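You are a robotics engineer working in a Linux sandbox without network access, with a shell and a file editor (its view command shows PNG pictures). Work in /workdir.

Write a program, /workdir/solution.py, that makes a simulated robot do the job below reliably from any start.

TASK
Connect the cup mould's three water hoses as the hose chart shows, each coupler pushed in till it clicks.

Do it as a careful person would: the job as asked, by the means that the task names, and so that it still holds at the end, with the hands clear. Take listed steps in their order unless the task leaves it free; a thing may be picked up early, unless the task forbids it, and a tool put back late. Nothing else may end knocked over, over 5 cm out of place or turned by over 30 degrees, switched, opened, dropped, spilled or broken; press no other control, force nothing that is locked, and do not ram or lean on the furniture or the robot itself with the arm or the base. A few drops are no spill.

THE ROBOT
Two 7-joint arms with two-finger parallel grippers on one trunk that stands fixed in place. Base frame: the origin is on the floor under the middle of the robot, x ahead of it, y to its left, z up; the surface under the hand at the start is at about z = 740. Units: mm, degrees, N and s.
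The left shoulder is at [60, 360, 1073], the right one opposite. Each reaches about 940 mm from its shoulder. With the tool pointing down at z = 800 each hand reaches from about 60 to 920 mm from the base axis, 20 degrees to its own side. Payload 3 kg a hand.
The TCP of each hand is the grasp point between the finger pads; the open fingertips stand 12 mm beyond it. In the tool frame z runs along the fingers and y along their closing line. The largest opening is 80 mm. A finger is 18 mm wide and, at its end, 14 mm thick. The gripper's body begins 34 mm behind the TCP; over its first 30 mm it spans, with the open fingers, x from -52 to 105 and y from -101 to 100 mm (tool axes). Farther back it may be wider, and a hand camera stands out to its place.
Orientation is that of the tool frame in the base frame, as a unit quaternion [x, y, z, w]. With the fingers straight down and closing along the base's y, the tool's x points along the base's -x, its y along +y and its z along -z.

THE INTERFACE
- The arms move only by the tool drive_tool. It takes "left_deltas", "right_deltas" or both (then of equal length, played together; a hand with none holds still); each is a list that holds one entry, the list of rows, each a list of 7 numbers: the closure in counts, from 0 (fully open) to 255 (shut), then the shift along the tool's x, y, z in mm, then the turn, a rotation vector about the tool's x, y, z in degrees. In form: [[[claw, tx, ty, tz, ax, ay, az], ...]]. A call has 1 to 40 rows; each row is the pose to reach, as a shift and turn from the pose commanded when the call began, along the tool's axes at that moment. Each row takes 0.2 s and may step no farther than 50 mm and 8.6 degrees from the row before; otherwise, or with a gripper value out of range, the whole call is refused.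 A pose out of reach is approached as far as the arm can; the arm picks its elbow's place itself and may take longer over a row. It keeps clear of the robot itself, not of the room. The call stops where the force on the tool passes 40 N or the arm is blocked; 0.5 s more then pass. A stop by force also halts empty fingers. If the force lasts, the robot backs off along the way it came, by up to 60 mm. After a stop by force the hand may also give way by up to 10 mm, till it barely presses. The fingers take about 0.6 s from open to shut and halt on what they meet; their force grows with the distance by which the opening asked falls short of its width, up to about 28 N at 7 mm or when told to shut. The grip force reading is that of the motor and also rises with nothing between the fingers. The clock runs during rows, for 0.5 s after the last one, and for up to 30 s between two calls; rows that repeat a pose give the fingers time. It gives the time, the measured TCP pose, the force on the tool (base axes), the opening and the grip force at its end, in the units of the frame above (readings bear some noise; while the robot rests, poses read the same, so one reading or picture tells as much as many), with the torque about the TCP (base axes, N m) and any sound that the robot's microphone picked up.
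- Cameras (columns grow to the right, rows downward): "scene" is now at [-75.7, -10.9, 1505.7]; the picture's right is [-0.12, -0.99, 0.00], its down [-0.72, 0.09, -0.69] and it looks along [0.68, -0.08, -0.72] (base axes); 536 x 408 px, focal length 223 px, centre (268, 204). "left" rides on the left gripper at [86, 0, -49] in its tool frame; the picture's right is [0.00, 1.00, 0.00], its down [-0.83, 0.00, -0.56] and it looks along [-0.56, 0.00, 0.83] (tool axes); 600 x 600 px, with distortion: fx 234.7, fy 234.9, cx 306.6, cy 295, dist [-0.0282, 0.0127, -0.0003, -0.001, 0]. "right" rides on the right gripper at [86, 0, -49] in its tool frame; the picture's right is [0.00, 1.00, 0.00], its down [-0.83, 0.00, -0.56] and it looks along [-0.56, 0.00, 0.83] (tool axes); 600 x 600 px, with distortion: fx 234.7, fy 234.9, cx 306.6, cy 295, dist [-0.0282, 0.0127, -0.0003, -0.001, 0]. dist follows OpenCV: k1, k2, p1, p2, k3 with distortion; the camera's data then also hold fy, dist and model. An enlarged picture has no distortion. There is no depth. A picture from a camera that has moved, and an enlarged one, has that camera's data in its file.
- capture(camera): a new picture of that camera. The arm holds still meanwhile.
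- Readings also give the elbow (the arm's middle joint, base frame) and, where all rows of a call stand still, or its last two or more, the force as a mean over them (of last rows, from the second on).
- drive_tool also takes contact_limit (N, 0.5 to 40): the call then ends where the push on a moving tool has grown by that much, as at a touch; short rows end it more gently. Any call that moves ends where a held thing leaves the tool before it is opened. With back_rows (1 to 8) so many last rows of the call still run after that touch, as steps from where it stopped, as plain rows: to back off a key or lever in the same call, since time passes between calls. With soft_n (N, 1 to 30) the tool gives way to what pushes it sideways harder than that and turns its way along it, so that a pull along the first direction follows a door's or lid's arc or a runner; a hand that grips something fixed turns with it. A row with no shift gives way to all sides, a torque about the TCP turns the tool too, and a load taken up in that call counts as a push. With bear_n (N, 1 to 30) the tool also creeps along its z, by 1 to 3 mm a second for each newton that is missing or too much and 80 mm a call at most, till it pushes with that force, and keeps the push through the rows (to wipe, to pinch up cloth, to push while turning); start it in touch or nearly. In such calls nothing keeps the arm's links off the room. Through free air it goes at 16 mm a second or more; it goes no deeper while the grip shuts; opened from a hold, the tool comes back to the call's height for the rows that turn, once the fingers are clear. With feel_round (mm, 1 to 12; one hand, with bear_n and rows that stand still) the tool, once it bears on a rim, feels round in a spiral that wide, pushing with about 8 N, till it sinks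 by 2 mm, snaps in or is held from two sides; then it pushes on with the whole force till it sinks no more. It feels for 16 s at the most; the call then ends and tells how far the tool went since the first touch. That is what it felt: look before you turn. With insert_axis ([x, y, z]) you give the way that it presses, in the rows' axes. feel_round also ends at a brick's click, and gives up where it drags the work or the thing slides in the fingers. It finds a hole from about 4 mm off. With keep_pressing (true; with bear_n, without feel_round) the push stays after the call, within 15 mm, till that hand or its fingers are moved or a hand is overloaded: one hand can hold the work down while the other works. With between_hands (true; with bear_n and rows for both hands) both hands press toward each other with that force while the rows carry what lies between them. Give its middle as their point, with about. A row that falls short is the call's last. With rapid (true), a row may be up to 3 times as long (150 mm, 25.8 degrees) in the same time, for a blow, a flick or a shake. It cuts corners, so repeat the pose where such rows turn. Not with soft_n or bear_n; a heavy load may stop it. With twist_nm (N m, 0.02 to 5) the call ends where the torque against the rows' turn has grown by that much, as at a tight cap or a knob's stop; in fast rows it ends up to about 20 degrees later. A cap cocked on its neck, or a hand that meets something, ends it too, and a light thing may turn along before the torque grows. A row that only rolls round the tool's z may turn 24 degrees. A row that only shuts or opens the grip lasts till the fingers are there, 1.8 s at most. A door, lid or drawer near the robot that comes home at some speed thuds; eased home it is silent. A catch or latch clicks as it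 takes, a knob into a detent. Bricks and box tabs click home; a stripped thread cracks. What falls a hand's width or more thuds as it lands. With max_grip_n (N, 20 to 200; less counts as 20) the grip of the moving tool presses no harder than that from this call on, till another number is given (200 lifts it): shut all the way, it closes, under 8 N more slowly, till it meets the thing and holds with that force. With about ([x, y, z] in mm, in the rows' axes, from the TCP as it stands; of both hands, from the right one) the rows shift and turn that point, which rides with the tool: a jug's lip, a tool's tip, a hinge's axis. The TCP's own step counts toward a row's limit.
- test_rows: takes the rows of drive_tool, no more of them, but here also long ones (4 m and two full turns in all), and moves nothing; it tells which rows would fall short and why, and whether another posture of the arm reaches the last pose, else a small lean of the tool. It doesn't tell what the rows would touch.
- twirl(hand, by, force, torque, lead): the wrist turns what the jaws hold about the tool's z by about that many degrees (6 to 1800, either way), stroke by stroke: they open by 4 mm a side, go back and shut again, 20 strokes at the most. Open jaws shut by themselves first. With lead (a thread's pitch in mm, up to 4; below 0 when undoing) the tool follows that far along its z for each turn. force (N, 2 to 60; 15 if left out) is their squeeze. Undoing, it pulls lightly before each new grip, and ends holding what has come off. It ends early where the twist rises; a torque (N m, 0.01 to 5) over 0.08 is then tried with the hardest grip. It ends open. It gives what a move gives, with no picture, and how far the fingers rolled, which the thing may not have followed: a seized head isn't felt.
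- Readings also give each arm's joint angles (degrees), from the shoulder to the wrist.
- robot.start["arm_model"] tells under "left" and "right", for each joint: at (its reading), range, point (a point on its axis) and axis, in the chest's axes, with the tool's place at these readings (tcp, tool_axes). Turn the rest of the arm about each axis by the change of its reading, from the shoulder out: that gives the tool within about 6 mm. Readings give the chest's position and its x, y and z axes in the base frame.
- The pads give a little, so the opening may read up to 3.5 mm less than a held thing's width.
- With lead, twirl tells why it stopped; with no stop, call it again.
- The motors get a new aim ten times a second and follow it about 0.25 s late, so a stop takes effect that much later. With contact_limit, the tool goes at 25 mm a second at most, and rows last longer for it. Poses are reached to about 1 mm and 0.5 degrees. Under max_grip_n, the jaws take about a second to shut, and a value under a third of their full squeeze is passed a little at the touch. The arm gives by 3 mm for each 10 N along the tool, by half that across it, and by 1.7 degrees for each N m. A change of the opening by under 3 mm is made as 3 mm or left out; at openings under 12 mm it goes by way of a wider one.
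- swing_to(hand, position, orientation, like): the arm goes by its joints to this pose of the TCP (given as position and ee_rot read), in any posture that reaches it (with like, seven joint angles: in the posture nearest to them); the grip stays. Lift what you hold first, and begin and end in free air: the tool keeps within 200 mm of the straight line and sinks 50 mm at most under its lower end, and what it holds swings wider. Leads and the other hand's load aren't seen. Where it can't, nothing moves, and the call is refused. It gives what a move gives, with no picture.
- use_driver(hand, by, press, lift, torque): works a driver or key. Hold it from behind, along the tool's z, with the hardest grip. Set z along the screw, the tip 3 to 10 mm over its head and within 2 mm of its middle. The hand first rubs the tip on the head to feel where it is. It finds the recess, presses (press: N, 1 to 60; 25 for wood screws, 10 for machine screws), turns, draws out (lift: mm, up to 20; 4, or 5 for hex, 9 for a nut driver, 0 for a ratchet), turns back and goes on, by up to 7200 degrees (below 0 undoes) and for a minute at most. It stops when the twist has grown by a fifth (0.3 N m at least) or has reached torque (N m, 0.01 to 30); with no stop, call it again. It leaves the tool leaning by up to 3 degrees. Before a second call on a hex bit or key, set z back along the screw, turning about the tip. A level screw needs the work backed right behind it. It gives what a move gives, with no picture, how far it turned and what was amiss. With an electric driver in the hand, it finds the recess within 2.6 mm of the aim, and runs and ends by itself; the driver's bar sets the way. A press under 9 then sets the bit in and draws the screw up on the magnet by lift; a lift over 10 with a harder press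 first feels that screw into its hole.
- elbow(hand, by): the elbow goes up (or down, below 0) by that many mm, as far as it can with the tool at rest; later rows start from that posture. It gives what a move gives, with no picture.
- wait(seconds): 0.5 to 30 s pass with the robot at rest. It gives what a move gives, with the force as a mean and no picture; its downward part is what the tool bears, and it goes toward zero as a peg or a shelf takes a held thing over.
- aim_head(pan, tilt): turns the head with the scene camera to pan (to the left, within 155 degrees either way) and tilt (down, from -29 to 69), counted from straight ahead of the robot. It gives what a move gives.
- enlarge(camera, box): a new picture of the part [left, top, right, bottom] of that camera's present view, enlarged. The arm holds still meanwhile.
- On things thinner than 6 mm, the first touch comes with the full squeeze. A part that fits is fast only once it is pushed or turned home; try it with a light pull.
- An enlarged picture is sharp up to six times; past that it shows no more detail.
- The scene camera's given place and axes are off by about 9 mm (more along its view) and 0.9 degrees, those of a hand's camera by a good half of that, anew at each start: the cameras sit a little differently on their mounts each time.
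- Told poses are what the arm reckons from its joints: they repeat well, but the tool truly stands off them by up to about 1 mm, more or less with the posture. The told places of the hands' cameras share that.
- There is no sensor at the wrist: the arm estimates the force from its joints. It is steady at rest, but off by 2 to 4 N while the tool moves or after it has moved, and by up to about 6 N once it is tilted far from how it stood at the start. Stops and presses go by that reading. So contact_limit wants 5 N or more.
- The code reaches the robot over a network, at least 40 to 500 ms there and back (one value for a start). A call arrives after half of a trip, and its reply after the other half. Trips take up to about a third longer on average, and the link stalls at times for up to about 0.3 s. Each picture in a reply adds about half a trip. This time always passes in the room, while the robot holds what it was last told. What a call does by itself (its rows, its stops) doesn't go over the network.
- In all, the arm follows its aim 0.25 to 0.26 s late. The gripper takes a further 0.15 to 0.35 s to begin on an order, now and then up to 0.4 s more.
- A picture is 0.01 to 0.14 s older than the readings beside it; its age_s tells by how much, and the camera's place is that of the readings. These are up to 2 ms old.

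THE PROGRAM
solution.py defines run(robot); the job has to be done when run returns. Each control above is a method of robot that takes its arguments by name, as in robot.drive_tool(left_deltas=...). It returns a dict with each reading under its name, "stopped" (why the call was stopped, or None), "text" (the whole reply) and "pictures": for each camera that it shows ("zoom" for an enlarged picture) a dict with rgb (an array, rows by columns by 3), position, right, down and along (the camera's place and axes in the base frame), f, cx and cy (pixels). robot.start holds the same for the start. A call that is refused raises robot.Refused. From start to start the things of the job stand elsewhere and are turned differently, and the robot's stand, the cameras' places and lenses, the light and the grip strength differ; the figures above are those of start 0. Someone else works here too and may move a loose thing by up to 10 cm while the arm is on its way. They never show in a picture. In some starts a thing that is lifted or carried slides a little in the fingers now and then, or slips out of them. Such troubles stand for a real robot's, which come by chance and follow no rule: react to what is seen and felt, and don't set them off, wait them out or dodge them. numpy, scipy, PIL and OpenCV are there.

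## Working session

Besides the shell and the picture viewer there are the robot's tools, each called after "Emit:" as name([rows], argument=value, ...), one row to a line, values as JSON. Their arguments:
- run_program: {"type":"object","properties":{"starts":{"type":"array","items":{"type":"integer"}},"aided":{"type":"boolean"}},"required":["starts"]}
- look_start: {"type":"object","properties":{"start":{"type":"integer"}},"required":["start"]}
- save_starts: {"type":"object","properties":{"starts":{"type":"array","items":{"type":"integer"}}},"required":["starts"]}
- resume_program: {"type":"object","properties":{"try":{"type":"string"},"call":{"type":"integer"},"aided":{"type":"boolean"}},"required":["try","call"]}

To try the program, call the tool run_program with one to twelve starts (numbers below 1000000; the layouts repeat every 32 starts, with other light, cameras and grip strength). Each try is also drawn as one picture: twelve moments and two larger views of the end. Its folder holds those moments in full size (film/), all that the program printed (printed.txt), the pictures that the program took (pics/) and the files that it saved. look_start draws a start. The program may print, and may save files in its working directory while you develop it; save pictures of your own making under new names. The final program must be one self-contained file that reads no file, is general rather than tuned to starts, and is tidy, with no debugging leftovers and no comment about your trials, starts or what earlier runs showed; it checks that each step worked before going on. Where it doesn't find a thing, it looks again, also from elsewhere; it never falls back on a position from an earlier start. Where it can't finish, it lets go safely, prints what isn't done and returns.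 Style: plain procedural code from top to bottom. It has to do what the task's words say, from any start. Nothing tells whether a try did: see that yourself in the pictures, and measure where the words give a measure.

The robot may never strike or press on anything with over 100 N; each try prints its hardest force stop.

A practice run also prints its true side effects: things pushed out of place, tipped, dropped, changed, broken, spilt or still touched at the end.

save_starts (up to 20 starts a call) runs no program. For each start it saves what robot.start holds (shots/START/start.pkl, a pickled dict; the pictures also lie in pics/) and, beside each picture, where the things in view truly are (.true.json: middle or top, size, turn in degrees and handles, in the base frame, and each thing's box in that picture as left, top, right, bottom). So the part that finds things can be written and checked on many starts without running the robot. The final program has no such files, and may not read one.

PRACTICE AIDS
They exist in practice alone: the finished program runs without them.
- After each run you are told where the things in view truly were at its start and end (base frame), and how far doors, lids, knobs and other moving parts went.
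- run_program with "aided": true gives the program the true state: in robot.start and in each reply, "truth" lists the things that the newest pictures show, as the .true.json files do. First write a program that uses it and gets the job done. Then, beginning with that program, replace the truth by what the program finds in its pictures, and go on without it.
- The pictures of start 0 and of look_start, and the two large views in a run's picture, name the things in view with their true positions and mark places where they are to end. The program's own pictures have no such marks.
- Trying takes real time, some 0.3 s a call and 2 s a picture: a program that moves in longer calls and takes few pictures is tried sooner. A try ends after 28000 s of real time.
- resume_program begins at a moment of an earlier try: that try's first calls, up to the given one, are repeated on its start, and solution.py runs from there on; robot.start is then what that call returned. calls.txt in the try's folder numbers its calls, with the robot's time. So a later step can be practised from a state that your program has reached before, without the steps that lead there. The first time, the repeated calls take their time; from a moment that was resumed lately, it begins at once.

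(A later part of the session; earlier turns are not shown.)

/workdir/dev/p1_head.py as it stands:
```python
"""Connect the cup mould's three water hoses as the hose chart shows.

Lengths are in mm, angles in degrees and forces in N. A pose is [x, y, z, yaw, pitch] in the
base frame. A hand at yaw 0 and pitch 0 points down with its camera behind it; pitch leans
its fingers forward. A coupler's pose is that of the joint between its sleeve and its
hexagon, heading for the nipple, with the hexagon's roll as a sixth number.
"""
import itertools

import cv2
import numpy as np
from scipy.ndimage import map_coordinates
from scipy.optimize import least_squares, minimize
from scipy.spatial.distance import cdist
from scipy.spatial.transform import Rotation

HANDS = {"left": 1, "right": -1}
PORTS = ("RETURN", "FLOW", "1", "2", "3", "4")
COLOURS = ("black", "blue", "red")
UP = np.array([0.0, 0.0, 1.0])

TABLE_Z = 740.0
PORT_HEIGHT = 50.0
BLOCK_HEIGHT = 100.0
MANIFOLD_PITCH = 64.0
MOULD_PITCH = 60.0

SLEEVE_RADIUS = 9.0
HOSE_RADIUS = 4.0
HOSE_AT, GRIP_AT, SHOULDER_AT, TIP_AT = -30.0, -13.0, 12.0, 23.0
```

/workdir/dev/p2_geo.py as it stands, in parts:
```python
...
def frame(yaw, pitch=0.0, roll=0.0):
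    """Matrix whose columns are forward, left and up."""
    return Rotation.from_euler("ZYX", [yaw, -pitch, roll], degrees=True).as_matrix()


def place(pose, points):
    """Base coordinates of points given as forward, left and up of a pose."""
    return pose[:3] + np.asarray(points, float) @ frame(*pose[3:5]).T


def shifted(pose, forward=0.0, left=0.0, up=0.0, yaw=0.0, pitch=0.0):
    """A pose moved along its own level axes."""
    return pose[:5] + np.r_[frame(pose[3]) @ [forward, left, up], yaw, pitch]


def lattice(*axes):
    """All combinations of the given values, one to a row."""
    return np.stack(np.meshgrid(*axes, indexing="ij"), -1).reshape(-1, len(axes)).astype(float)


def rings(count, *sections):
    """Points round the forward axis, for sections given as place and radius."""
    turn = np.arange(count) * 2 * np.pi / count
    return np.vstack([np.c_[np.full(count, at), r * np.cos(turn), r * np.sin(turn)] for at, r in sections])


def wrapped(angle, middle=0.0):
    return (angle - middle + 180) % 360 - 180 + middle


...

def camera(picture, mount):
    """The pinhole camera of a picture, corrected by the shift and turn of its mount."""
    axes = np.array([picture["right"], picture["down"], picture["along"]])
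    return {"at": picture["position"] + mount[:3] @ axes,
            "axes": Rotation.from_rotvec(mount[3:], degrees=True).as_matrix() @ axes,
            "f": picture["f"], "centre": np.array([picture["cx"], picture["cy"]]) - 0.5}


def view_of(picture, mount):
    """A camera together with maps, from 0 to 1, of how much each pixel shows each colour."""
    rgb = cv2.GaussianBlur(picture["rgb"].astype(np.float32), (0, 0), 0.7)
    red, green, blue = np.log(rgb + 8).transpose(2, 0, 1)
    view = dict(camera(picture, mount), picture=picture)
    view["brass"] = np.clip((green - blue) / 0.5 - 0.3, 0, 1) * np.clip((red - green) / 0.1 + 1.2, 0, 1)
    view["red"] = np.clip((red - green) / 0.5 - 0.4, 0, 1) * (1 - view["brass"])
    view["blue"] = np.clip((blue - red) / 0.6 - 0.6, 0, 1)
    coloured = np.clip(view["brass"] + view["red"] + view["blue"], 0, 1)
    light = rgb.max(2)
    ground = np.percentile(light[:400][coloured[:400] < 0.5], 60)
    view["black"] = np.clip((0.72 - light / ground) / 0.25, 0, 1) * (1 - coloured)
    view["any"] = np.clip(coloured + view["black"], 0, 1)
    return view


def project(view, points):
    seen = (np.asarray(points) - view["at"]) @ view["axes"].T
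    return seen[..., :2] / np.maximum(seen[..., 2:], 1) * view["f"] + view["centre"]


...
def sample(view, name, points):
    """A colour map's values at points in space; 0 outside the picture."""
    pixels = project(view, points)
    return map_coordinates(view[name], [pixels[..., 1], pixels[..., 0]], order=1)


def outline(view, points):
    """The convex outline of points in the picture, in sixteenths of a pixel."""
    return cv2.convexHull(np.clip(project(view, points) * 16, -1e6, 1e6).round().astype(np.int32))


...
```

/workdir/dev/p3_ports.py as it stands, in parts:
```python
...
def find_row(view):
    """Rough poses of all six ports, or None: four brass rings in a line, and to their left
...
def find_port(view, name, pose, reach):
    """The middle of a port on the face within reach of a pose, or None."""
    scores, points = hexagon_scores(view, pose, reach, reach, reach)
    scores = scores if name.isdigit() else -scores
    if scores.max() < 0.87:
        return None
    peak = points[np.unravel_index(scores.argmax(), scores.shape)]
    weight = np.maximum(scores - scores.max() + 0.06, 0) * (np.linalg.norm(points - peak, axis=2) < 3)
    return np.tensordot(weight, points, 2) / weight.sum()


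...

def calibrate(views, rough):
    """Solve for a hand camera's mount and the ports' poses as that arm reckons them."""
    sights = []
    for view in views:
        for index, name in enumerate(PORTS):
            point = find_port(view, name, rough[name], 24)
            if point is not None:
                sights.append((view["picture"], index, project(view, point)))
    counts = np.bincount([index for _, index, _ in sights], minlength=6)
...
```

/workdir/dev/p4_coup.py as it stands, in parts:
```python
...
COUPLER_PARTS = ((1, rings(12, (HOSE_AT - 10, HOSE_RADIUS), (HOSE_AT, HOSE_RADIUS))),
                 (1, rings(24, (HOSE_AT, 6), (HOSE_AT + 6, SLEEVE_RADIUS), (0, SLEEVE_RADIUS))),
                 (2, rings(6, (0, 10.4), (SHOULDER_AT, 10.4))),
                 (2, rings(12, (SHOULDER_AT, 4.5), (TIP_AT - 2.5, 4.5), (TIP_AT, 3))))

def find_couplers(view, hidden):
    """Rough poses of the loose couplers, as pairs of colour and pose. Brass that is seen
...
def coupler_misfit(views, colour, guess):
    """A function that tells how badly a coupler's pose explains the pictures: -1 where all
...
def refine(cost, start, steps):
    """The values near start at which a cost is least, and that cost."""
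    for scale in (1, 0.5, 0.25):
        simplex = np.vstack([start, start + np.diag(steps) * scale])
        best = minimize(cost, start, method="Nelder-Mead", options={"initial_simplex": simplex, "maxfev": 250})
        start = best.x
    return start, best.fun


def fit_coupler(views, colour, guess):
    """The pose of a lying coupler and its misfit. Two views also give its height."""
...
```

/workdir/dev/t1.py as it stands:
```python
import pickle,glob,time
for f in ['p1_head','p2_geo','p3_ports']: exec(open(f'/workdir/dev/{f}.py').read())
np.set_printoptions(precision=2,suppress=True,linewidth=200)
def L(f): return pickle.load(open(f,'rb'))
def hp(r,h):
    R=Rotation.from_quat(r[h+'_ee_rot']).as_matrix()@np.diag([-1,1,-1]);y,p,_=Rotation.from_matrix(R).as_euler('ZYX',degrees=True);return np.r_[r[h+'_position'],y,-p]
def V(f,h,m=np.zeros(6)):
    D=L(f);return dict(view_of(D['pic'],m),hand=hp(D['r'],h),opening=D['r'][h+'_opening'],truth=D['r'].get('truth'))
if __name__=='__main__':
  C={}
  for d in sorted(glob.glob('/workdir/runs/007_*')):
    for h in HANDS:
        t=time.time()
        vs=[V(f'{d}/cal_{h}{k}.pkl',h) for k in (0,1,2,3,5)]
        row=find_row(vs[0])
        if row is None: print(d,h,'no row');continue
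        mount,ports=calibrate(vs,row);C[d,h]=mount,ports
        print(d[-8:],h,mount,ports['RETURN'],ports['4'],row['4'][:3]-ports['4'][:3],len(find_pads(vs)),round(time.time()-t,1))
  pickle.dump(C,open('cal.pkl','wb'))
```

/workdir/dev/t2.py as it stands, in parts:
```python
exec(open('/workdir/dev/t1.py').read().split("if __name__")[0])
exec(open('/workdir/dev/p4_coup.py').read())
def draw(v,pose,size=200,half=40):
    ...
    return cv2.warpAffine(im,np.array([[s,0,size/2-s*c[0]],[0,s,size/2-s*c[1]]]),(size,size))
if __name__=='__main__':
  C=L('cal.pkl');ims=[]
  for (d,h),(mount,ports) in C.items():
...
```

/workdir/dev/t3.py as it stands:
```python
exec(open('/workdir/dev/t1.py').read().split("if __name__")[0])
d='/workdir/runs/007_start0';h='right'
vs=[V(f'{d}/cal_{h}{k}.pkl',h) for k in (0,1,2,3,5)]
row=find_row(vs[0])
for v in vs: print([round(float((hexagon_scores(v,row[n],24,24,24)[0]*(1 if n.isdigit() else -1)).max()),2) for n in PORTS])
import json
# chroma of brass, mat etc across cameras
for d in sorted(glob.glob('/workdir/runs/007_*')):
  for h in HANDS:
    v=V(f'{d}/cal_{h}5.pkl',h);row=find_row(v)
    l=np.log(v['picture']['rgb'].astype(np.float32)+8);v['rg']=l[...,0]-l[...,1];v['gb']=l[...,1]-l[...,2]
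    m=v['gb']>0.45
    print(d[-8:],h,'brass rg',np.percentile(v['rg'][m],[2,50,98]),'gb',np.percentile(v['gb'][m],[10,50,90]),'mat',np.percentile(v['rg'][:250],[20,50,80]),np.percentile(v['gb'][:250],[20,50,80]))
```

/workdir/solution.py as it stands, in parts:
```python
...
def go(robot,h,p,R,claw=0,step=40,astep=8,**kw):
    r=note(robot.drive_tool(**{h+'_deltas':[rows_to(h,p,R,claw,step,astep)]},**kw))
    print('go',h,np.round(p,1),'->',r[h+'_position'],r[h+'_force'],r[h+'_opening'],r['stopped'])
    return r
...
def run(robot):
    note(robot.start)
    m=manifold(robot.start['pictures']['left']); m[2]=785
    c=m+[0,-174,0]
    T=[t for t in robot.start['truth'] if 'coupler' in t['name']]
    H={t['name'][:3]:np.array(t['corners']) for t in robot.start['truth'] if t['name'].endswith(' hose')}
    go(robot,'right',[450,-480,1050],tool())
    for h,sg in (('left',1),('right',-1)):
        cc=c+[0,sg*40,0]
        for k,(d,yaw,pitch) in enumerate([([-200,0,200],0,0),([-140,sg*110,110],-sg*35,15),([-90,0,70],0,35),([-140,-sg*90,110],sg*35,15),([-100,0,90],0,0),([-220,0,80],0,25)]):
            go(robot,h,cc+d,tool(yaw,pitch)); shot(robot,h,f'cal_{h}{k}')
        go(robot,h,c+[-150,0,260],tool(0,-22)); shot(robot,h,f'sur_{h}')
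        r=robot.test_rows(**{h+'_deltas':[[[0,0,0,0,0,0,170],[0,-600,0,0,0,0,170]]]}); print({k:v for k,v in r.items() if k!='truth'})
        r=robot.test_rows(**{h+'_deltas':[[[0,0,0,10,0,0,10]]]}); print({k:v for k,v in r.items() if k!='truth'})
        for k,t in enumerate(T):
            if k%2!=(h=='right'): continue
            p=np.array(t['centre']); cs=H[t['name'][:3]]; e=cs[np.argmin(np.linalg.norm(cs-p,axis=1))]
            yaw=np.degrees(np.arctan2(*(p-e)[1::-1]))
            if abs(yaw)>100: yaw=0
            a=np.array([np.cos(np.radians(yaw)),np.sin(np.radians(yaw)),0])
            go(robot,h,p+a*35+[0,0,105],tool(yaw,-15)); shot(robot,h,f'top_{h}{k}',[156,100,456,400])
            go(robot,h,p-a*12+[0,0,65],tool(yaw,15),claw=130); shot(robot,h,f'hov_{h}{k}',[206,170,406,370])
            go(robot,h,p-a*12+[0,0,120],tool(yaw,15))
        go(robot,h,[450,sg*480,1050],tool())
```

```bash
cd /workdir/dev; python3 - <<'E'
s=open('p2_geo.py').read()
a=s.index('    red, green, blue = np.log');b=s.index('    coloured =')
s=s[:a]+'''    tint = np.log((rgb + 8) / (rgb[..., 1:2] + 8))
    cast = np.median(np.vstack([tint[np.abs(tint).max(2) < 0.28], np.zeros(3)]), 0)
    red, _, blue = np.float32(tint - cast).transpose(2, 0, 1)
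    view = dict(camera(picture, mount), picture=picture)
    view["brass"] = ramp(-blue, 0.1, 0.5) * ramp(red, -0.06, 0.04) * ramp(red, 0.75, 0.5)
    view["red"] = ramp(red, 0.2, 0.7) * (1 - view["brass"])
    view["blue"] = ramp(blue - red, 0.25, 0.85)
'''+s[b:]
s=s.replace("np.clip((0.72 - light / ground) / 0.25, 0, 1)","ramp(light / ground, 0.72, 0.47)")
s=s.replace('''def camera(''','''def ramp(values, none, full):
    return np.clip((values - none) / (full - none), 0, 1)


def camera(''')
open('p2_geo.py','w').write(s)
E
sed -i 's/scores.max() < 0.87/scores.max() < 0.82/' p3_ports.py; python3 t3.py | head -5; python3 t1.py; python3 t2.py
```

```text
[0.88, 0.89, 0.94, 0.94, 0.94, 0.92]
[0.02, 0.47, 0.95, 0.96, 0.98, 0.98]
[0.38, 0.92, 0.99, 0.99, 0.99, 0.99]
[0.63, 0.93, 0.96, 0.95, 0.91, 0.89]
[0.91, 0.71, 0.96, 0.96, 0.97, 0.96]
7_start0 left [-2.47  2.79  0.98  0.08 -0.36 -0.21] [777.3  212.24 790.04   0.15   0.  ] [ 778.4  -199.6   789.96    0.15    0.  ] [-2.26 -0.32  0.04] 2 0.6
7_start0 right [-1.29  3.46  5.03  0.27 -0.06 -0.04] [777.17 214.1  790.92   0.18   0.  ] [ 778.44 -197.75  790.39    0.18    0.  ] [-4.58 -0.46 -0.39] 2 0.6
7_start1 left [ 1.07 -2.53  0.85 -0.14  0.37  0.39] [729.07 213.27 789.68   0.16   0.  ] [ 730.21 -199.28  790.43    0.16    0.  ] [ 3.56 -0.98 -0.43] 2 0.6
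7_start1 right [ 0.9  -7.43  3.63 -0.06  0.15 -0.32] [727.62 212.92 790.98   0.1    0.  ] [ 728.32 -198.9   790.46    0.1     0.  ] [15.05 -4.88 -0.46] 2 0.6
_start10 left [ 3.92 -2.82  6.84  0.16  0.09  0.22] [727.32 212.04 791.31  -0.02   0.  ] [ 727.21 -199.54  790.33   -0.02    0.  ] [  4.57 -10.    -0.33] 2 0.6
_start10 right [ 4.94 -7.09  4.27  0.72 -0.64  0.1 ] [727.39 210.87 790.29  -0.06   0.  ] [ 726.98 -200.26  789.62   -0.06    0.  ] [  5.15 -12.58   0.38] 2 0.6
_start12 left [-5.97  1.22 -5.25 -0.36  0.16 -0.45] [727.43 162.45 789.88   0.09   0.  ] [ 728.11 -249.71  790.7     0.09    0.  ] [ 3.32  9.79 -0.7 ] 2 0.6
_start12 right [ -5.19   0.5  -10.61  -0.23  -0.28  -0.07] [727.69 161.82 789.69  -0.01   0.  ] [ 727.65 -250.29  790.18   -0.01    0.  ] [-1.22  7.91 -0.18] 2 0.6
_start17 left [ 2.32 -0.73 -2.26 -0.09  0.12 -0.11] [727.91 263.03 789.56   0.2    0.  ] [ 729.33 -148.89  790.32    0.2     0.  ] [ 2.21 -1.14 -0.32] 2 0.5
_start17 right [ 3.34 -4.95  1.75  0.43 -0.48 -0.62] [728.07 260.89 789.55  -0.09   0.  ] [ 727.4  -150.78  789.48   -0.09    0.  ] [ 6.69 -8.13  0.52] 2 0.6
7_start6 left [  3.64   1.71 -12.28  -0.06   0.08  -0.14] [729.47 261.74 788.66  -0.33   0.  ] [ 727.12 -150.8   788.64   -0.33    0.  ] [-6.27  8.62  1.36] 2 0.6
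7_start6 right [ 4.02  0.42  1.69  0.33 -0.07 -0.35] [728.47 262.08 789.15  -0.11   0.  ] [ 727.68 -150.41  788.93   -0.11    0.  ] [-2.52 -3.51  1.07] 2 0.6
7_start0 left 0.1 red 3mm -28 s3.5; red 2mm -28 s3.5; blu 1mm -12 s3.4; blu 2mm -4 s3.4; bla 1mm -4 s3.3; bla 2mm -4 s3.3;
      blu [-0.4 -0.  -3.3] [-7.  8. 11.] -1.08 | [-0.9 -0.2 -0.8] [-7.  5. 12.] -1.02 T -7.0 90 0.4
      bla [-0.6 -0.1 -1.8] [-2.  9. 13.] -1.1 | [-1.4 -0.  -0.5] [-1.  4.  2.] -1.06 T -7.0 90 0.4
      red [-1.2  0.4 -1.3] [-25.   4.   7.] -1.27 | [-1.5  0.7 -0.4] [-26.   3.   1.] -1.13 T -7.0 90 0.4
7_start0 right 0.1 red 3mm -28 s3.5; red 4mm -28 s3.4; bla 2mm -4 s3.3; blu 2mm -4 s3.3; bla 2mm -4 s3.2; blu 3mm -12 s3.2;
      blu [-0.1  2.  -4.5] [-9.  4. 10.] -1.09 | [-0.9  1.9 -0.3] [-9.  1. 14.] -1.02 T 176.0 86 0.3
      bla [-1.7  1.3  2.6] [-1.  4. 15.] -1.14 | [-1.3  1.4  0.2] [-1.  4.  3.] -1.03 T 176.0 86 0.4
      red [ 0.1  1.9 -2.5] [-27.   5.  -1.] -1.15 | [-0.4  1.9  0.3] [-27.   4.   3.] -1.09 T 176.0 86 0.3
7_start1 left 0.1 red 3mm -28 s3.5; blu 2mm -20 s3.5; red 2mm -36 s3.4; bla 2mm 4 s3.4; blu 1mm -12 s3.4; bla 2mm -20 s3.4;
      blu [ 0.4  0.  -4.5] [-18.   8.   9.] -1.06 | [-0.7  0.5 -0.3] [-18.   4.  12.] -1.01 T -17.0 90 0.3
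      bla [-1.5  0.1  2.2] [ 6.  4. 11.] -1.12 | [-0.6  0.   0. ] [6. 7. 6.] -1.01 T -17.0 90 0.4
      red [ 0.5  0.6 -1.8] [-33.   3.   7.] -1.11 | [ 0.1  1.  -0. ] [-33.   3.   9.] -1.03 T -17.0 90 0.3
7_start1 right 0.1 bla 1mm 4 s3.4; red 3mm -28 s3.4; bla 2mm -20 s3.4; blu 2mm -20 s3.4; red 2mm -36 s3.3; blu 1mm -12 s3.3;
      blu [-0.7  0.5 -2.7] [-17.   7.   1.] -1.08 | [-1.4  0.7 -0.2] [-17.   4.   2.] -1.0 T -19.0 90 0.4
      bla [-3.9  2.8  9.9] [-27.   2.  21.] -1.17 | [-1.5  1.4  0.5] [-27.   6.   5.] -0.88 T -19.0 90 0.4
      red [-0.3  0.1 -3.5] [-31.   6.  -8.] -1.11 | [-1.1  0.8  0.2] [-30.   4.  -9.] -1.03 T -19.0 90 0.3
_start10 left 0.1 red 3mm -12 s3.5; blu 1mm -4 s3.5; red 3mm -36 s3.4; blu 2mm -4 s3.4; bla 1mm 20 s3.4; bla 2mm 12 s3.3;
      blu [-0.8 -0.2 -2.5] [-6.  6. 13.] -1.06 | [-1.5 -0.   0.2] [-6.  4. 10.] -0.99 T -5.0 90 0.4
      bla [-1.6  0.4 -0.4] [16.  6. 11.] -1.09 | [-2.   0.1  0.6] [17.  4. 13.] -1.01 T -5.0 90 0.4
      red [-1.3  0.3 -0.8] [-35.   4.   7.] -1.14 | [-1.4  0.6  0.3] [-35.   3.   9.] -1.04 T -5.0 90 0.3
_start10 right 0.1 red 4mm -12 s3.5; red 3mm -36 s3.5; blu 2mm -4 s3.4; blu 2mm -4 s3.4; bla 1mm 20 s3.3; bla 2mm 20 s3.3;
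      blu [-0.7 -0.2 -6.3] [-6.  7. 10.] -1.05 | [-2.2 -0.  -0.7] [-5.  4.  9.] -1.01 T -8.0 90 0.4
      bla [-5.2 -1.1  9.3] [16.  1. 23.] -1.18 | [-2.4 -0.7 -0.4] [17.  4.  2.] -0.91 T -8.0 90 0.4
      red [-2.6  0.4  0.2] [-13.   4.  10.] -1.1 | [-2.5  0.2 -0.2] [-13.   5.  12.] -0.99 T -8.0 90 0.4
_start12 left 0.1 red 2mm -28 s3.5; bla 2mm -28 s3.5; bla 2mm -20 s3.4; blu 1mm 12 s3.4; blu 1mm -4 s3.4; red 0mm -20 s3.4;
      blu [-0.7 -0.3 -1.6] [11.  4. 12.] -1.05 | [-0.7 -0.3 -0.3] [11.  4. 13.] -0.96 T 28.0 90 0.3
      bla [-2.2  0.9  0.1] [-24.   6.   7.] -1.08 | [-2.2  0.8  0.3] [-23.   4.   9.] -0.92 T 28.0 90 0.4
      red [-1.6  0.4 -0.9] [-23.   5.  10.] -1.06 | [-1.7  0.5 -0.5] [-24.   3.   4.] -1.01 T 28.0 90 0.4
_start12 right 0.1 red 1mm -28 s3.5; blu 1mm 12 s3.4; bla 3mm -20 s3.4; red 2mm -20 s3.4; bla 2mm -12 s3.4; blu 3mm -12 s3.4;
      blu [-0.9 -0.4 -8.2] [-8.  4. -1.] -1.14 | [-1.8 -0.4 -0.4] [ -7.  10. -10.] -1.08 T -19.0 96 0.4
      bla [-2.6  0.2  0.4] [-15.   3.  11.] -1.12 | [-2.5  0.1 -0.4] [-15.   2.   9.] -1.0 T -19.0 96 0.4
      red [-1.9 -0.1 -1.1] [-24.   4.  -8.] -1.12 | [-2.2  0.1  0. ] [-24.   4.  -9.] -1.04 T -19.0 96 0.3
_start17 left 0.1 red 2mm 20 s3.5; red 4mm 20 s3.4; bla 1mm -44 s3.4; blu 0mm 12 s3.4; bla 1mm -28 s3.4; blu 0mm 12 s3.2;
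      blu [ 2.1  1.  -9.3] [13. 10.  8.] -0.88 | [ 0.5  0.4 -1.9] [13. 10. 11.] -0.68 T 12.0 90 0.4
      bla [-0.6  1.1  0.1] [-27.   1.  15.] -1.09 | [-0.6  1.1 -0.6] [-26.  -1.   8.] -0.94 T 12.0 90 0.4
      red [-0.5  0.1 -1.4] [24.  5.  7.] -1.11 | [-0.8 -0.1 -0.3] [24.  4.  7.] -1.02 T 12.0 90 0.4
_start17 right 0.1 red 3mm 20 s3.5; red 4mm 20 s3.5; blu 0mm 12 s3.4; bla 2mm -28 s3.3; bla 1mm -52 s3.3; blu 2mm 12 s3.1;
      blu [-1.2 -0.8 -2.1] [13.  5.  8.] -1.04 | [-1.  -0.8 -1.2] [13.  4.  4.] -0.96 T -15.0 90 0.4
      bla [-1.7  0.7 -0.9] [-47.   3.   9.] -1.1 | [-1.9  0.9 -0.5] [-47.   1.   9.] -0.99 T -15.0 90 0.4
      red [-1.5 -0.6 -2.2] [23.  4.  4.] -1.12 | [-2.1 -0.7 -0.7] [23.  3.  9.] -1.03 T -15.0 90 0.3
7_start6 left 0.1 red 6mm 4 s3.5; red 5mm 4 s3.4; bla 4mm 12 s3.3; bla 2mm 4 s3.3; blu 2mm 12 s3.2; blu 1mm 12 s3.2;
      blu [-1.7 -0.2 -1.8] [12.  4.  6.] -1.04 | [-1.6 -0.5 -1.1] [12.  4. 13.] -0.92 T 13.0 90 0.4
      bla [-2.4  0.4  1.9] [ 6.  3. 12.] -1.12 | [-1.4 -0.  -1.4] [ 6.  5. 10.] -1.0 T 13.0 90 0.4
      red [-1.6  1.6 -2.7] [ 5.  3. 14.] -1.11 | [-1.6  1.2 -1.5] [ 5.  4. 17.] -1.02 T 13.0 90 0.4
7_start6 right 0.1 red 4mm 4 s3.5; red 4mm 4 s3.5; blu 1mm 12 s3.4; bla 3mm 12 s3.4; bla 2mm 4 s3.4; blu 1mm 12 s3.3;
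      blu [-1.1  0.4 -1.9] [ 11.   6. -10.] -0.99 | [-1.4  0.1 -1. ] [12.  3. -4.] -0.92 T 10.0 90 0.4
      bla [-1.9 -0.6 -1.6] [10.  5.  1.] -1.08 | [-2.1 -0.7 -0.5] [11.  5.  7.] -1.03 T 10.0 90 0.4
      red [-1.4  0.2 -3.3] [5. 7. 6.] -1.13 | [-2.1  0.4 -0.4] [ 4.  5. 15.] -1.06 T 10.0 90 0.4
```

View /workdir/v/a.png

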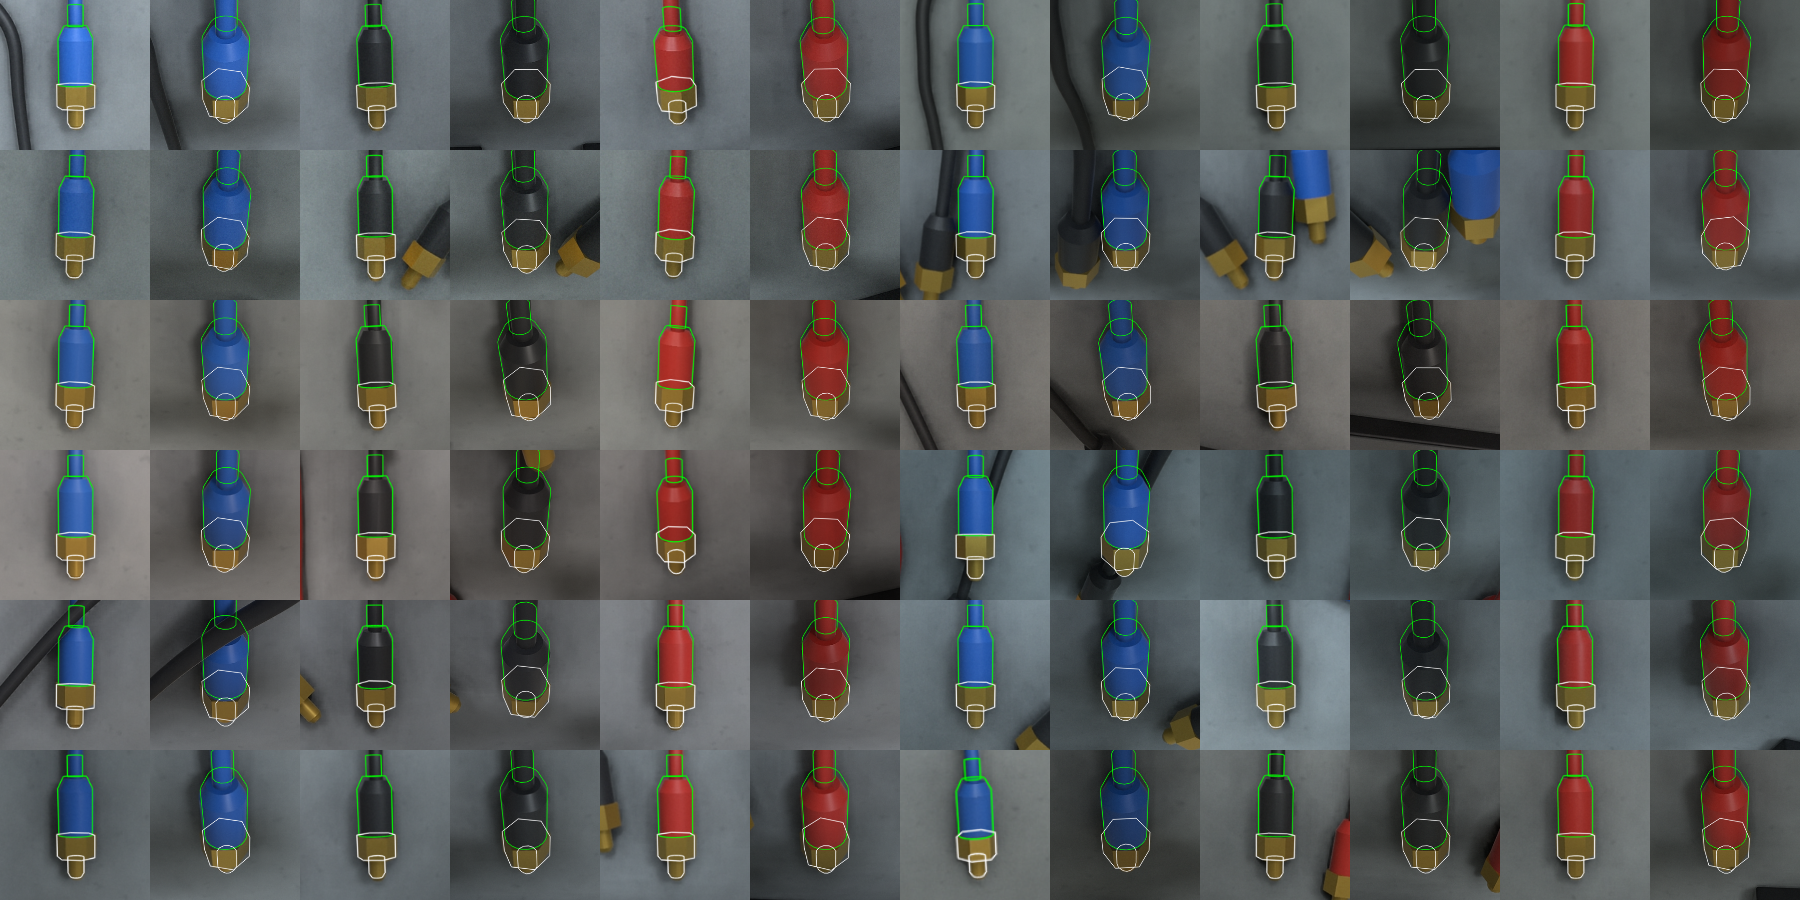

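```bash
cd /workdir/dev; cat > t4.py <<'E'
exec(open('/workdir/dev/t2.py').read().split("if __name__=='__main__':\n  C=L")[0])
def parts(q):
    r,rear,cone,rc,hx,hr,tip,nr,ch,cr,hose=q
    return ((1, rings(12, (rear - 10, hose), (rear, hose))),(1, rings(24, (rear, rc), (cone, r), (0, r))),(2, rings(6, (0, hr), (hx, hr))),(2, rings(12, (hx, nr), (tip - ch, nr), (tip, cr))))
C=L('cal.pkl');data=[]
for (d,h),(mount,ports) in C.items():
    for f in sorted(glob.glob(f'{d}/top_{h}[045]*')):
        a=V(f,h,mount);b=V(f.replace('top','hov'),h,mount)
        c,p,s=min(find_couplers(a,[]),key=lambda x:np.linalg.norm(x[1][:2]-place(b['hand'],[15,0,0])[:2]))
        p,m=fit_coupler([a,b],c,p)
        T=min([t for t in b['truth'] if 'coupler' in t['name']],key=lambda t:np.linalg.norm(t['centre']-p[:3]))
        if m<-.9: data.append([coupler_misfit([a,b],c,p),p[:4],T])
q=np.array([8.5,-30,-23,5.5,11,10.4,23,4.5,2.5,3,4])
for it in range(5):
    COUPLER_PARTS=parts(q)
    for D in data: D[1],_=refine(lambda x:D[0](np.r_[x,0,0]),D[1],[1,1,1,2])
    def cost(x):
        global COUPLER_PARTS
        COUPLER_PARTS=parts(x[:11]); return np.mean([D[0](np.r_[shifted(np.r_[D[1],0],x[11],0,x[12]),0]) for D in data])
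    r=minimize(cost,np.r_[q,0,0],method='Nelder-Mead',options=dict(initial_simplex=np.r_[q,0,0]+np.vstack([np.zeros(13),np.eye(13)*.5]),maxfev=700));q=r.x[:11];print(r.x,r.fun)
print(np.mean([(D[2]['centre']-D[1][:3])@frame(D[1][3]) for D in data],0),np.std([(D[2]['centre']-D[1][:3])@frame(D[1][3]) for D in data],0))
E
python3 t4.py
```

```text
[  8.66 -69.38 -11.13   1.7   14.9    9.65  40.22   0.08   5.94   0.01   2.92   0.05  -0.36] -1.2914235591888428
[  8.76 -69.39  -8.95   1.87  12.43  10.03  39.56  -0.08   5.88   0.08   3.29   0.07  -0.03] -1.3301392793655396
[  8.76 -69.39  -8.47   1.87  12.43  10.03  39.52  -0.08   5.95   0.08   3.29  -0.     0.  ] -1.3334178924560547
[  8.76 -69.39  -8.48   1.87  12.43  10.03  39.52  -0.08   5.95   0.08   3.29  -0.     0.  ] -1.333727240562439
[  8.76 -69.39  -8.48   1.87  12.43  10.03  39.52  -0.08   5.95   0.08   3.29   0.     0.  ] -1.3337934017181396
[-1.3  -0.19 -0.62] [0.51 0.6  0.51]
```

```bash
cd /workdir/dev; python3 - <<'E'
s=open('t4.py').read()
s=s.replace("(rear - 10, hose)","(-40, hose)")
a=s.index("    r=minimize(");b=s.index("print(np.mean([(D[2]")
s=s[:a]+'''    for k in range(11):
        ds=np.linspace(-.6,.6,13);cs=[cost(np.r_[q+np.eye(11)[k]*d,0,0]) for d in ds];q[k]+=ds[np.argmin(cs)]
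    print(q,min(cs))
'''+s[b:]
s=s.replace("range(5)","range(7)")
open('t4.py','w').write(s)
E
python3 t4.py; cat > t5.py <<'E'
exec(open('/workdir/dev/t2.py').read().split("if __name__=='__main__':\n  C=L")[0])
mount,_=L('cal.pkl')['/workdir/runs/007_start0','left']
a=V('/workdir/runs/004_start0/ez.pkl','left',mount);b=V('/workdir/runs/004_start0/dz.pkl','left',mount)
p,m=fit_coupler([a,b],'blue',np.array([606,106,749,-7,0,0.]));print(p,m)
ax=frame(p[3])[:,0];w=p[:3]-a['at'];u=np.cross(ax,w);u/=np.linalg.norm(u)
s,t=np.meshgrid(np.arange(-45,30,.1),np.arange(-14,14,.1));X=p[:3]+s[...,None]*ax+t[...,None]*u
B=sample(a,'blue',X).sum(0)*.05;Y=sample(a,'brass',X).sum(0)*.05
print(' '.join(f'{s[0,i]:.0f}:{B[i]:.1f}/{Y[i]:.1f}' for i in range(50,720,10)))
E
python3 t5.py
```

```text
[  8.6 -29.4 -22.7   5.5  11.3  10.1  23.6   4.3   1.9   3.4   3.5] -1.0333406
[  8.7 -28.8 -22.5   5.7  11.7  10.1  23.9   4.2   1.9   3.2   3.5] -1.0405359
[  8.7 -28.4 -22.4   5.8  12.   10.1  24.2   4.2   2.1   3.1   3.5] -1.0445945
[  8.7 -28.1 -22.4   6.   12.   10.1  24.4   4.2   2.1   2.9   3.5] -1.0457804
[  8.7 -28.  -22.4   6.   12.   10.1  24.5   4.2   2.2   2.9   3.5] -1.046064
[  8.7 -28.  -22.4   6.   12.   10.1  24.5   4.2   2.2   2.9   3.5] -1.0462775
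[  8.7 -28.  -22.3   6.   12.   10.1  24.6   4.2   2.3   2.8   3.5] -1.0464003
[-1.26 -0.19 -0.61] [0.55 0.61 0.47]
[605.16 105.61 749.73  -6.13   2.21  -4.77] -1.0132389483694952
-40:3.3/0.0 -39:3.3/0.0 -38:3.4/0.0 -37:3.4/0.0 -36:3.4/0.0 -35:3.4/0.0 -34:3.4/0.0 -33:3.4/0.0 -32:3.4/0.0 -31:3.4/0.0 -30:3.4/0.0 -29:3.4/0.0 -28:5.9/0.0 -27:6.4/0.0 -26:6.9/0.0 -25:7.4/0.0 -24:7.9/0.0 -23:8.4/0.0 -22:8.7/0.0 -21:8.8/0.0 -20:8.8/0.0 -19:8.8/0.0 -18:8.8/0.0 -17:8.8/0.0 -16:8.8/0.0 -15:8.8/0.0 -14:8.8/0.0 -13:8.8/0.0 -12:8.8/0.0 -11:8.8/0.0 -10:8.8/0.0 -9:8.8/0.0 -8:8.8/0.0 -7:8.8/0.0 -6:8.8/0.0 -5:8.8/0.0 -4:8.8/0.0 -3:8.8/0.0 -2:8.8/0.0 -1:8.8/0.0 0:8.6/0.1 1:6.5/1.5 2:0.0/8.0 3:0.0/9.5 4:0.0/9.5 5:0.0/9.5 6:0.0/9.4 7:0.0/9.4 8:0.0/9.5 9:0.0/9.5 10:0.0/9.5 11:0.0/9.5 12:0.0/9.4 13:0.0/8.9 14:0.0/7.0 15:0.0/4.4 16:0.0/4.4 17:0.0/4.4 18:0.0/4.4 19:0.0/4.4 20:0.0/4.4 21:0.0/4.4 22:0.0/4.3 23:0.0/3.9 24:0.0/3.2 25:0.0/2.5 26:0.0/0.0
```

```bash
cd /workdir/dev; python3 - <<'E'
s=open('p1_head.py').read()
a=s.index('SLEEVE_RADIUS')
s=s[:a]+'''SLEEVE_RADIUS = 8.8
HOSE_RADIUS = 3.5
HOSE_AT, GRIP_AT, SHOULDER_AT, TIP_AT = -28.2, -13.5, 12.0, 24.8

LEAN = 15.0
'''
open('p1_head.py','w').write(s)
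s=open('p4_coup.py').read()
s=s.replace("(HOSE_AT + 6, SLEEVE","(HOSE_AT + 5.8, SLEEVE").replace("(0, 10.4), (SHOULDER_AT, 10.4)","(0, 10.3), (SHOULDER_AT, 10.3)").replace("(SHOULDER_AT, 4.5), (TIP_AT - 2.5, 4.5), (TIP_AT, 3)","(SHOULDER_AT, 4.3), (TIP_AT - 2.6, 4.3), (TIP_AT, 2.6)")
s+='''

def fit_held(view, colour):
    """The pose of the coupler between the fingers and its misfit."""
    hand = view["hand"]
    counted = np.ones(view["any"].shape, np.uint8)
    for side in (-1, 1):
        finger = lattice([-9.5, 9.5], side * (view["opening"] / 2 + np.array([-0.5, 15])), [-13, 25])
        cv2.fillConvexPoly(counted, outline(view, place(hand, finger)), 0, shift=4)

    def pose_of(x):
        grip = np.r_[place(hand, x[:3]), hand[3], hand[4] + x[3]]
        return np.r_[place(grip, [12, 0, 0]), grip[3:], x[4]]

    usual = np.array([0, 0, -5.5, -LEAN, 0])
    misfit = coupler_misfit([dict(view, counted=counted)], colour, pose_of(usual))

    def cost(x):
        return misfit(pose_of(x)) + np.sum(((x - usual) / [120, 20, 300, 500, 2000]) ** 2)

    start = min(usual + lattice([-5, 0, 5], [0], [-5, 0, 5], [-16, -8, 0, 8, 16], [0, 30]), key=cost)
    best, value = refine(cost, start, [2, 0.5, 2, 4, 15])
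    return pose_of(best), value
'''
open('p4_coup.py','w').write(s)
E
cat > p5_move.py <<'E'


# ---------------------------------------------------------------- moving and looking

def hand_pose(job, hand):
    reading = job["reading"]
    axes = Rotation.from_quat(reading[hand + "_ee_rot"]).as_matrix() * [-1, 1, -1]
    yaw, pitch, _ = Rotation.from_matrix(axes).as_euler("ZYX", degrees=True)
    return for_wrist(hand, np.r_[reading[hand + "_position"], yaw, -pitch])


def for_wrist(hand, pose):
    """The same pose, its yaw counted within the turn that this hand's wrist can make."""
    return np.r_[pose[:3], wrapped(pose[3], -55 * HANDS[hand]), pose[4]]


def rows_to(job, hand, poses, opening):
    """One row of drive_tool for each pose."""
    tool = Rotation.from_quat(job["reading"][hand + "_ee_rot"]).as_matrix()
    rows = []
    for pose in poses:
        shift = (pose[:3] - job["reading"][hand + "_position"]) @ tool
        turn = Rotation.from_matrix(tool.T @ (frame(*pose[3:5]) * [-1, 1, -1])).as_rotvec(degrees=True)
        rows.append([round(255 * (1 - opening / 80)), *np.r_[shift, turn].tolist()])
    return {hand + "_deltas": [rows]}


def in_reach(robot, job, hand, poses):
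    rows = rows_to(job, hand, [for_wrist(hand, pose) for pose in poses], 80)
    return "fall short" not in robot.test_rows(**rows)["text"]


def move(robot, job, hand, poses, opening, step=40.0, **options):
    """Take a hand through poses, by step mm a row at most. False if it was stopped."""
    way = [hand_pose(job, hand)]
    for pose in poses:
        start, leg = way[-1], for_wrist(hand, pose) - way[-1]
        count = int(max(np.linalg.norm(leg[:3]) / step, np.linalg.norm(leg[3:]) / 7)) + 1
        way += [start + leg * (k + 1) / count for k in range(count)]
    for first in range(1, len(way), 24):
        job["reading"] = robot.drive_tool(**rows_to(job, hand, way[first:first + 24], opening), **options)
        if job["reading"]["stopped"]:
            return False
    return True


def set_fingers(robot, job, hand, opening):
    """Open or shut the fingers in place; gives the opening that they reach."""
    row = [round(255 * (1 - opening / 80)), 0, 0, 0, 0, 0, 0]
    job["reading"] = robot.drive_tool(**{hand + "_deltas": [[row, row]]})
    return job["reading"][hand + "_opening"]


def look(robot, job, hand, point=None, size=600):
    """A view from a hand's camera: all of it, or size pixels round a point, enlarged."""
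    pose, corner = hand_pose(job, hand), np.zeros(2)
    if point is not None:
        eye = job["eyes"][hand]
        pixel = project(eye, place(eye["hand"], (point - pose[:3]) @ frame(*pose[3:])))
        corner = np.clip(pixel - size / 2, 0, 600 - size)
    box = [int(edge) for edge in np.r_[corner, corner + size]]
    picture = robot.enlarge(camera=hand, box=box)["pictures"]["zoom"]
    return dict(view_of(picture, job["mounts"][hand]), hand=pose, opening=job["reading"][hand + "_opening"])


def park(robot, job, hand):
    """Take an empty hand up and out to its own side."""
    pose = hand_pose(job, hand)
    rest = np.array([450, 470 * HANDS[hand], TABLE_Z + 310, 0, 0])
    if np.linalg.norm(pose - rest) > 20:
        move(robot, job, hand, [shifted(pose, up=max(0, TABLE_Z + 190 - pose[2])), rest], 80)


def locate_row(robot, job):
    """Rough poses of the ports from the head's camera, else from a hand's; None if unseen."""
    pan, tilt = job["reading"]["head pan, tilt"]
    for turn, nod in ((0, 0), (0, -10), (18, -5), (-18, -5), (0, 10), (36, -5), (-36, -5)):
        if turn or nod:
            job["reading"] = robot.aim_head(pan=pan + turn, tilt=tilt + nod)
        picture = robot.enlarge(camera="scene", box=[168, 110, 368, 262])["pictures"]["zoom"]
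        rough = find_row(view_of(picture, np.zeros(6)))
        if rough:
            return rough
    for hand, side in HANDS.items():
        for y in (300, 100, -100):
            move(robot, job, hand, [np.array([520, side * y, TABLE_Z + 260, 0, 10])], 80)
            rough = rough or find_row(look(robot, job, hand))
        park(robot, job, hand)
        if rough:
            return rough
    return None


def measure_ports(robot, job, hand, rough):
    """Look at the ports from several sides, to learn their poses and the camera's mount."""
    side, views = HANDS[hand], []
    middle = np.mean(list(rough.values()), 0)
    stations = ((220, 40, 200, 0, 5), (160, 130, 120, -30, 20), (120, 10, 85, 0, 35),
                (170, -60, 120, 25, 20), (230, 20, 90, 0, 30))
    for extra in (0, 30):
        for back, left, up, yaw, pitch in stations:
            move(robot, job, hand, [shifted(middle, -back - extra, side * left, up + extra, side * yaw, pitch)], 80)
            views.append(look(robot, job, hand))
        if extra:
            rough = find_row(views[0]) or rough
        solved = calibrate(views, rough)
        if solved:
            job["mounts"][hand], job["ports"][hand] = solved
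            job["eyes"][hand] = dict(camera(views[0]["picture"], solved[0]), hand=views[0]["hand"])
            return True
    return False
E
cat > wrap.py <<'E'


# ==== development wrapper (not part of the final program) ====
import pickle as _pk, time as _time, builtins as _bi
np.set_printoptions(precision=1, suppress=True, linewidth=220)
_LOG = open('log.txt', 'w'); _D = {'n': 0, 'v': 0, 'truth': None, 'depth': 0}
def _log(*a):
    _bi.print('  ' * _D['depth'] + ' '.join(str(x) for x in a), file=_LOG, flush=True)
def print(*a):
    _log('PRINT', *a); _bi.print(*a)
def _s(x):
    if isinstance(x, dict): return 'view%s' % x.get('id', '') if 'centre' in x else ('' if 'reading' in x else '{' + ','.join(f'{k}:{_s(v)}' for k, v in x.items()) + '}')
    if isinstance(x, (list, tuple)): return '(' + ' '.join(_s(y) for y in x) + ')'
    if isinstance(x, np.ndarray): return np.array2string(x, separator=',').replace(' ', '') if x.size < 10 else f'arr{x.shape}'
    if isinstance(x, (float, np.floating)): return f'{x:.2f}'
    if isinstance(x, _Proxy): return ''
    return str(x)
class _Proxy:
    def __init__(s, r): s.r = r; s.start = r.start; s.Refused = r.Refused
    def __getattr__(s, name):
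        def call(**kw):
            r = getattr(s.r, name)(**kw); _D['n'] += 1
            if r.get('truth') and name == 'enlarge': _D['truth'] = [t for t in r['truth'] if 'coupler' in t['name'] or t['name'].endswith(' hose')]
            if name == 'drive_tool':
                h = 'left' if 'left_deltas' in kw else 'right'; rows = kw[h + '_deltas'][0]
                extra = [l for l in r['text'].split('\n') if not l.startswith(('t:', 'left_', 'right_', 'chest', 'head')) and 'joints allow' not in l]
                _log(f"#{_D['n']} t={r['t']} {h[0]} n={len(rows)} c={rows[-1][0]}", _s(hand_pose({'reading': r}, h)), 'F', _s(np.array(r[h + '_force'])), 'op', r[h + '_opening'], {k: v for k, v in kw.items() if 'deltas' not in k and k != 'insert_axis'} or '', extra or '')
            elif name == 'test_rows':
                if 'short' in r['text']: _log(f"#{_D['n']} test", r['text'][:150])
            return r
        return call
def _truth(colour, pose):
    if not _D['truth']: return ''
    T = [t for t in _D['truth'] if t['name'] == colour + ' coupler']
    if not T: return ''
    c = place(pose, [-1.5, 0, 0]); t = min(T, key=lambda t: np.linalg.norm(t['centre'] - c))
    return f"err {_s(c - t['centre'])} tilt {t['tilt']}"
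def _trace(name):
    f = globals()[name]
    def g(*a, **k):
        if name in _OUTER: _log('>', name, *[_s(x) for x in a]); _D['depth'] += 1
        try: out = f(*a, **k)
        finally:
            if name in _OUTER: _D['depth'] -= 1
        if name == 'look':
            out['id'] = _D['n']; pic = dict(out['picture']); pic['rgb'] = cv2.imencode('.png', pic['rgb'])[1]
            _pk.dump(dict(pic=pic, mount=a[1]['mounts'][a[2]], hand=out['hand'], opening=out['opening'], which=a[2], truth=_D['truth'], ports=a[1]['ports'].get(a[2]), plugged=dict(a[1].get('plugged', {}))), open(f"v{_D['n']:03d}.pkl", 'wb'))
        else:
            _log('<' if name in _OUTER else '=', name, *([] if name in _OUTER else [_s(x)[:60] for x in a]), '->', _s(out)[:420], _truth(a[1], out[0]) if name in ('fit_held', 'fit_coupler') else '')
        return out
    globals()[name] = g
_OUTER = [n for n in ('measure_ports', 'survey', 'inspect', 'pick_up', 'plug_in', 'lay_aside', 'push_home', 'let_go', 'lay_down', 'work_on', 'check_plugged', 'line_up') if n in globals()]
for _n in _OUTER + [n for n in ('look', 'calibrate', 'find_couplers', 'fit_coupler', 'fit_held', 'choose', 'choose_grip', 'free_place', 'read_chart', 'port_seen') if n in globals()]: _trace(_n)
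_run = run
def run(robot):
    p = _Proxy(robot); _run(p)
    _log('END calls', _D['n'])
E
cat > x1.py <<'E'

def run(robot):
    job = {"reading": robot.start, "mounts": dict.fromkeys(HANDS, np.zeros(6)), "ports": {}, "eyes": {}}
    for hand in HANDS: park(robot, job, hand)
    rough = locate_row(robot, job)
    for hand in HANDS:
        measure_ports(robot, job, hand, rough); park(robot, job, hand)
    plugged=[]
    for n,(colour, name, pick) in enumerate((("black","2",max),("black","4",min),("blue","FLOW",max),("blue","1",min),("red","RETURN",max),("red","3",min))):
        hand = "left" if rough[name][1] > -30 else "right"
        for other in HANDS:
            if other != hand: park(robot, job, other)
        ports=job["ports"][hand]; port=ports[name]; middle=np.mean(list(ports.values()),0)
        move(robot, job, hand, [shifted(middle,-190,30*HANDS[hand],250,0,-15)], 80)
        hid=[place(ports['1'],lattice([-5,150],[-250,290],[-50,55]))]+[place(ports[k],lattice([-20,0],[-13,13],[-13,13])) for k in plugged]
        F=[f for f in find_couplers(look(robot, job, hand),hid) if f[0]==colour]
        if not F: continue
        p=pick(F,key=lambda f:f[1][1])[1]
        move(robot, job, hand, [shifted(p,30,0,115,0,-5)], 80)
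        a=look(robot, job, hand, p[:3], 280)
        p=min(find_couplers(a,hid),key=lambda f:np.linalg.norm(f[1][:3]-p[:3]))[1]
        move(robot, job, hand, [shifted(p,-13,0,62,0,LEAN)], 30)
        b=look(robot, job, hand, p[:3], 200)
        p,m=fit_coupler([a,b],colour,p)
        g=np.r_[place(p,[GRIP_AT,0,0]),p[3],LEAN]; g[2]=max(g[2]+3,TABLE_Z+14.5)
        move(robot, job, hand, [shifted(g,up=22)], 30)
        move(robot, job, hand, [g], 30, 4, contact_limit=8)
        set_fingers(robot, job, hand, 0)
        move(robot, job, hand, [shifted(g,up=55)], 0, 15)
        fit_held(look(robot, job, hand, hand_pose(job,hand)[:3], 200),colour)
        pre=shifted(port,-60,0,0,0,LEAN)
        move(robot, job, hand, [shifted(pre,-30,0,35),pre], 0, 20)
        v=look(robot, job, hand, hand_pose(job,hand)[:3], 200)
        c,m=fit_held(v,colour)
        seen=find_port(v,name,port,4); _log('seen',None if seen is None else seen-port[:3])
        h=v['hand']; tip=(place(c,[TIP_AT,0,0])-h[:3])@frame(*h[3:]); _log('tip',tip)
        pitch=h[4]-c[4]
        at=np.r_[port[:3]-frame(port[3],pitch)@tip,port[3],pitch]; _log('at',at)
        move(robot, job, hand, [shifted(at,-6)], 0, 5)
        move(robot, job, hand, [shifted(at,-3)], 0, 5)
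        fit_held(look(robot, job, hand, hand_pose(job,hand)[:3], 200),colour)
        ax=np.array([-np.cos(np.radians(pitch)),0,np.sin(np.radians(pitch))])
        if n%2==0:
            for k in range(14):
                job['reading']=r=robot.drive_tool(**{hand+'_deltas':[[[255,*(ax*1.5).tolist(),0,0,0]]]})
                if r[hand+'_force'][0]<-28 or r['stopped']: break
        else:
            job['reading']=r=robot.drive_tool(**{hand+'_deltas':[[[255,*(ax*k).tolist(),0,0,0] for k in range(1,23)]]},contact_limit=26)
        fit_held(look(robot, job, hand, hand_pose(job,hand)[:3], 200),colour)
        for k in range(5):
            job['reading']=r=robot.drive_tool(**{hand+'_deltas':[[[255,*(-ax*1.5).tolist(),0,0,0]]]})
            if r[hand+'_force'][0]>7: break
        set_fingers(robot, job, hand, 32)
        move(robot, job, hand, [shifted(hand_pose(job,hand),-12,0,50),shifted(hand_pose(job,hand),-40,0,100)], 32,20)
    move(robot, job, hand, [shifted(middle,-190,30*HANDS[hand],250,0,-15)], 80); look(robot, job, hand)
    park(robot, job, hand)
E
cat p1_head.py p2_geo.py p3_ports.py p4_coup.py p5_move.py x1.py wrap.py > ../solution.py
```

```text
(no output)
```

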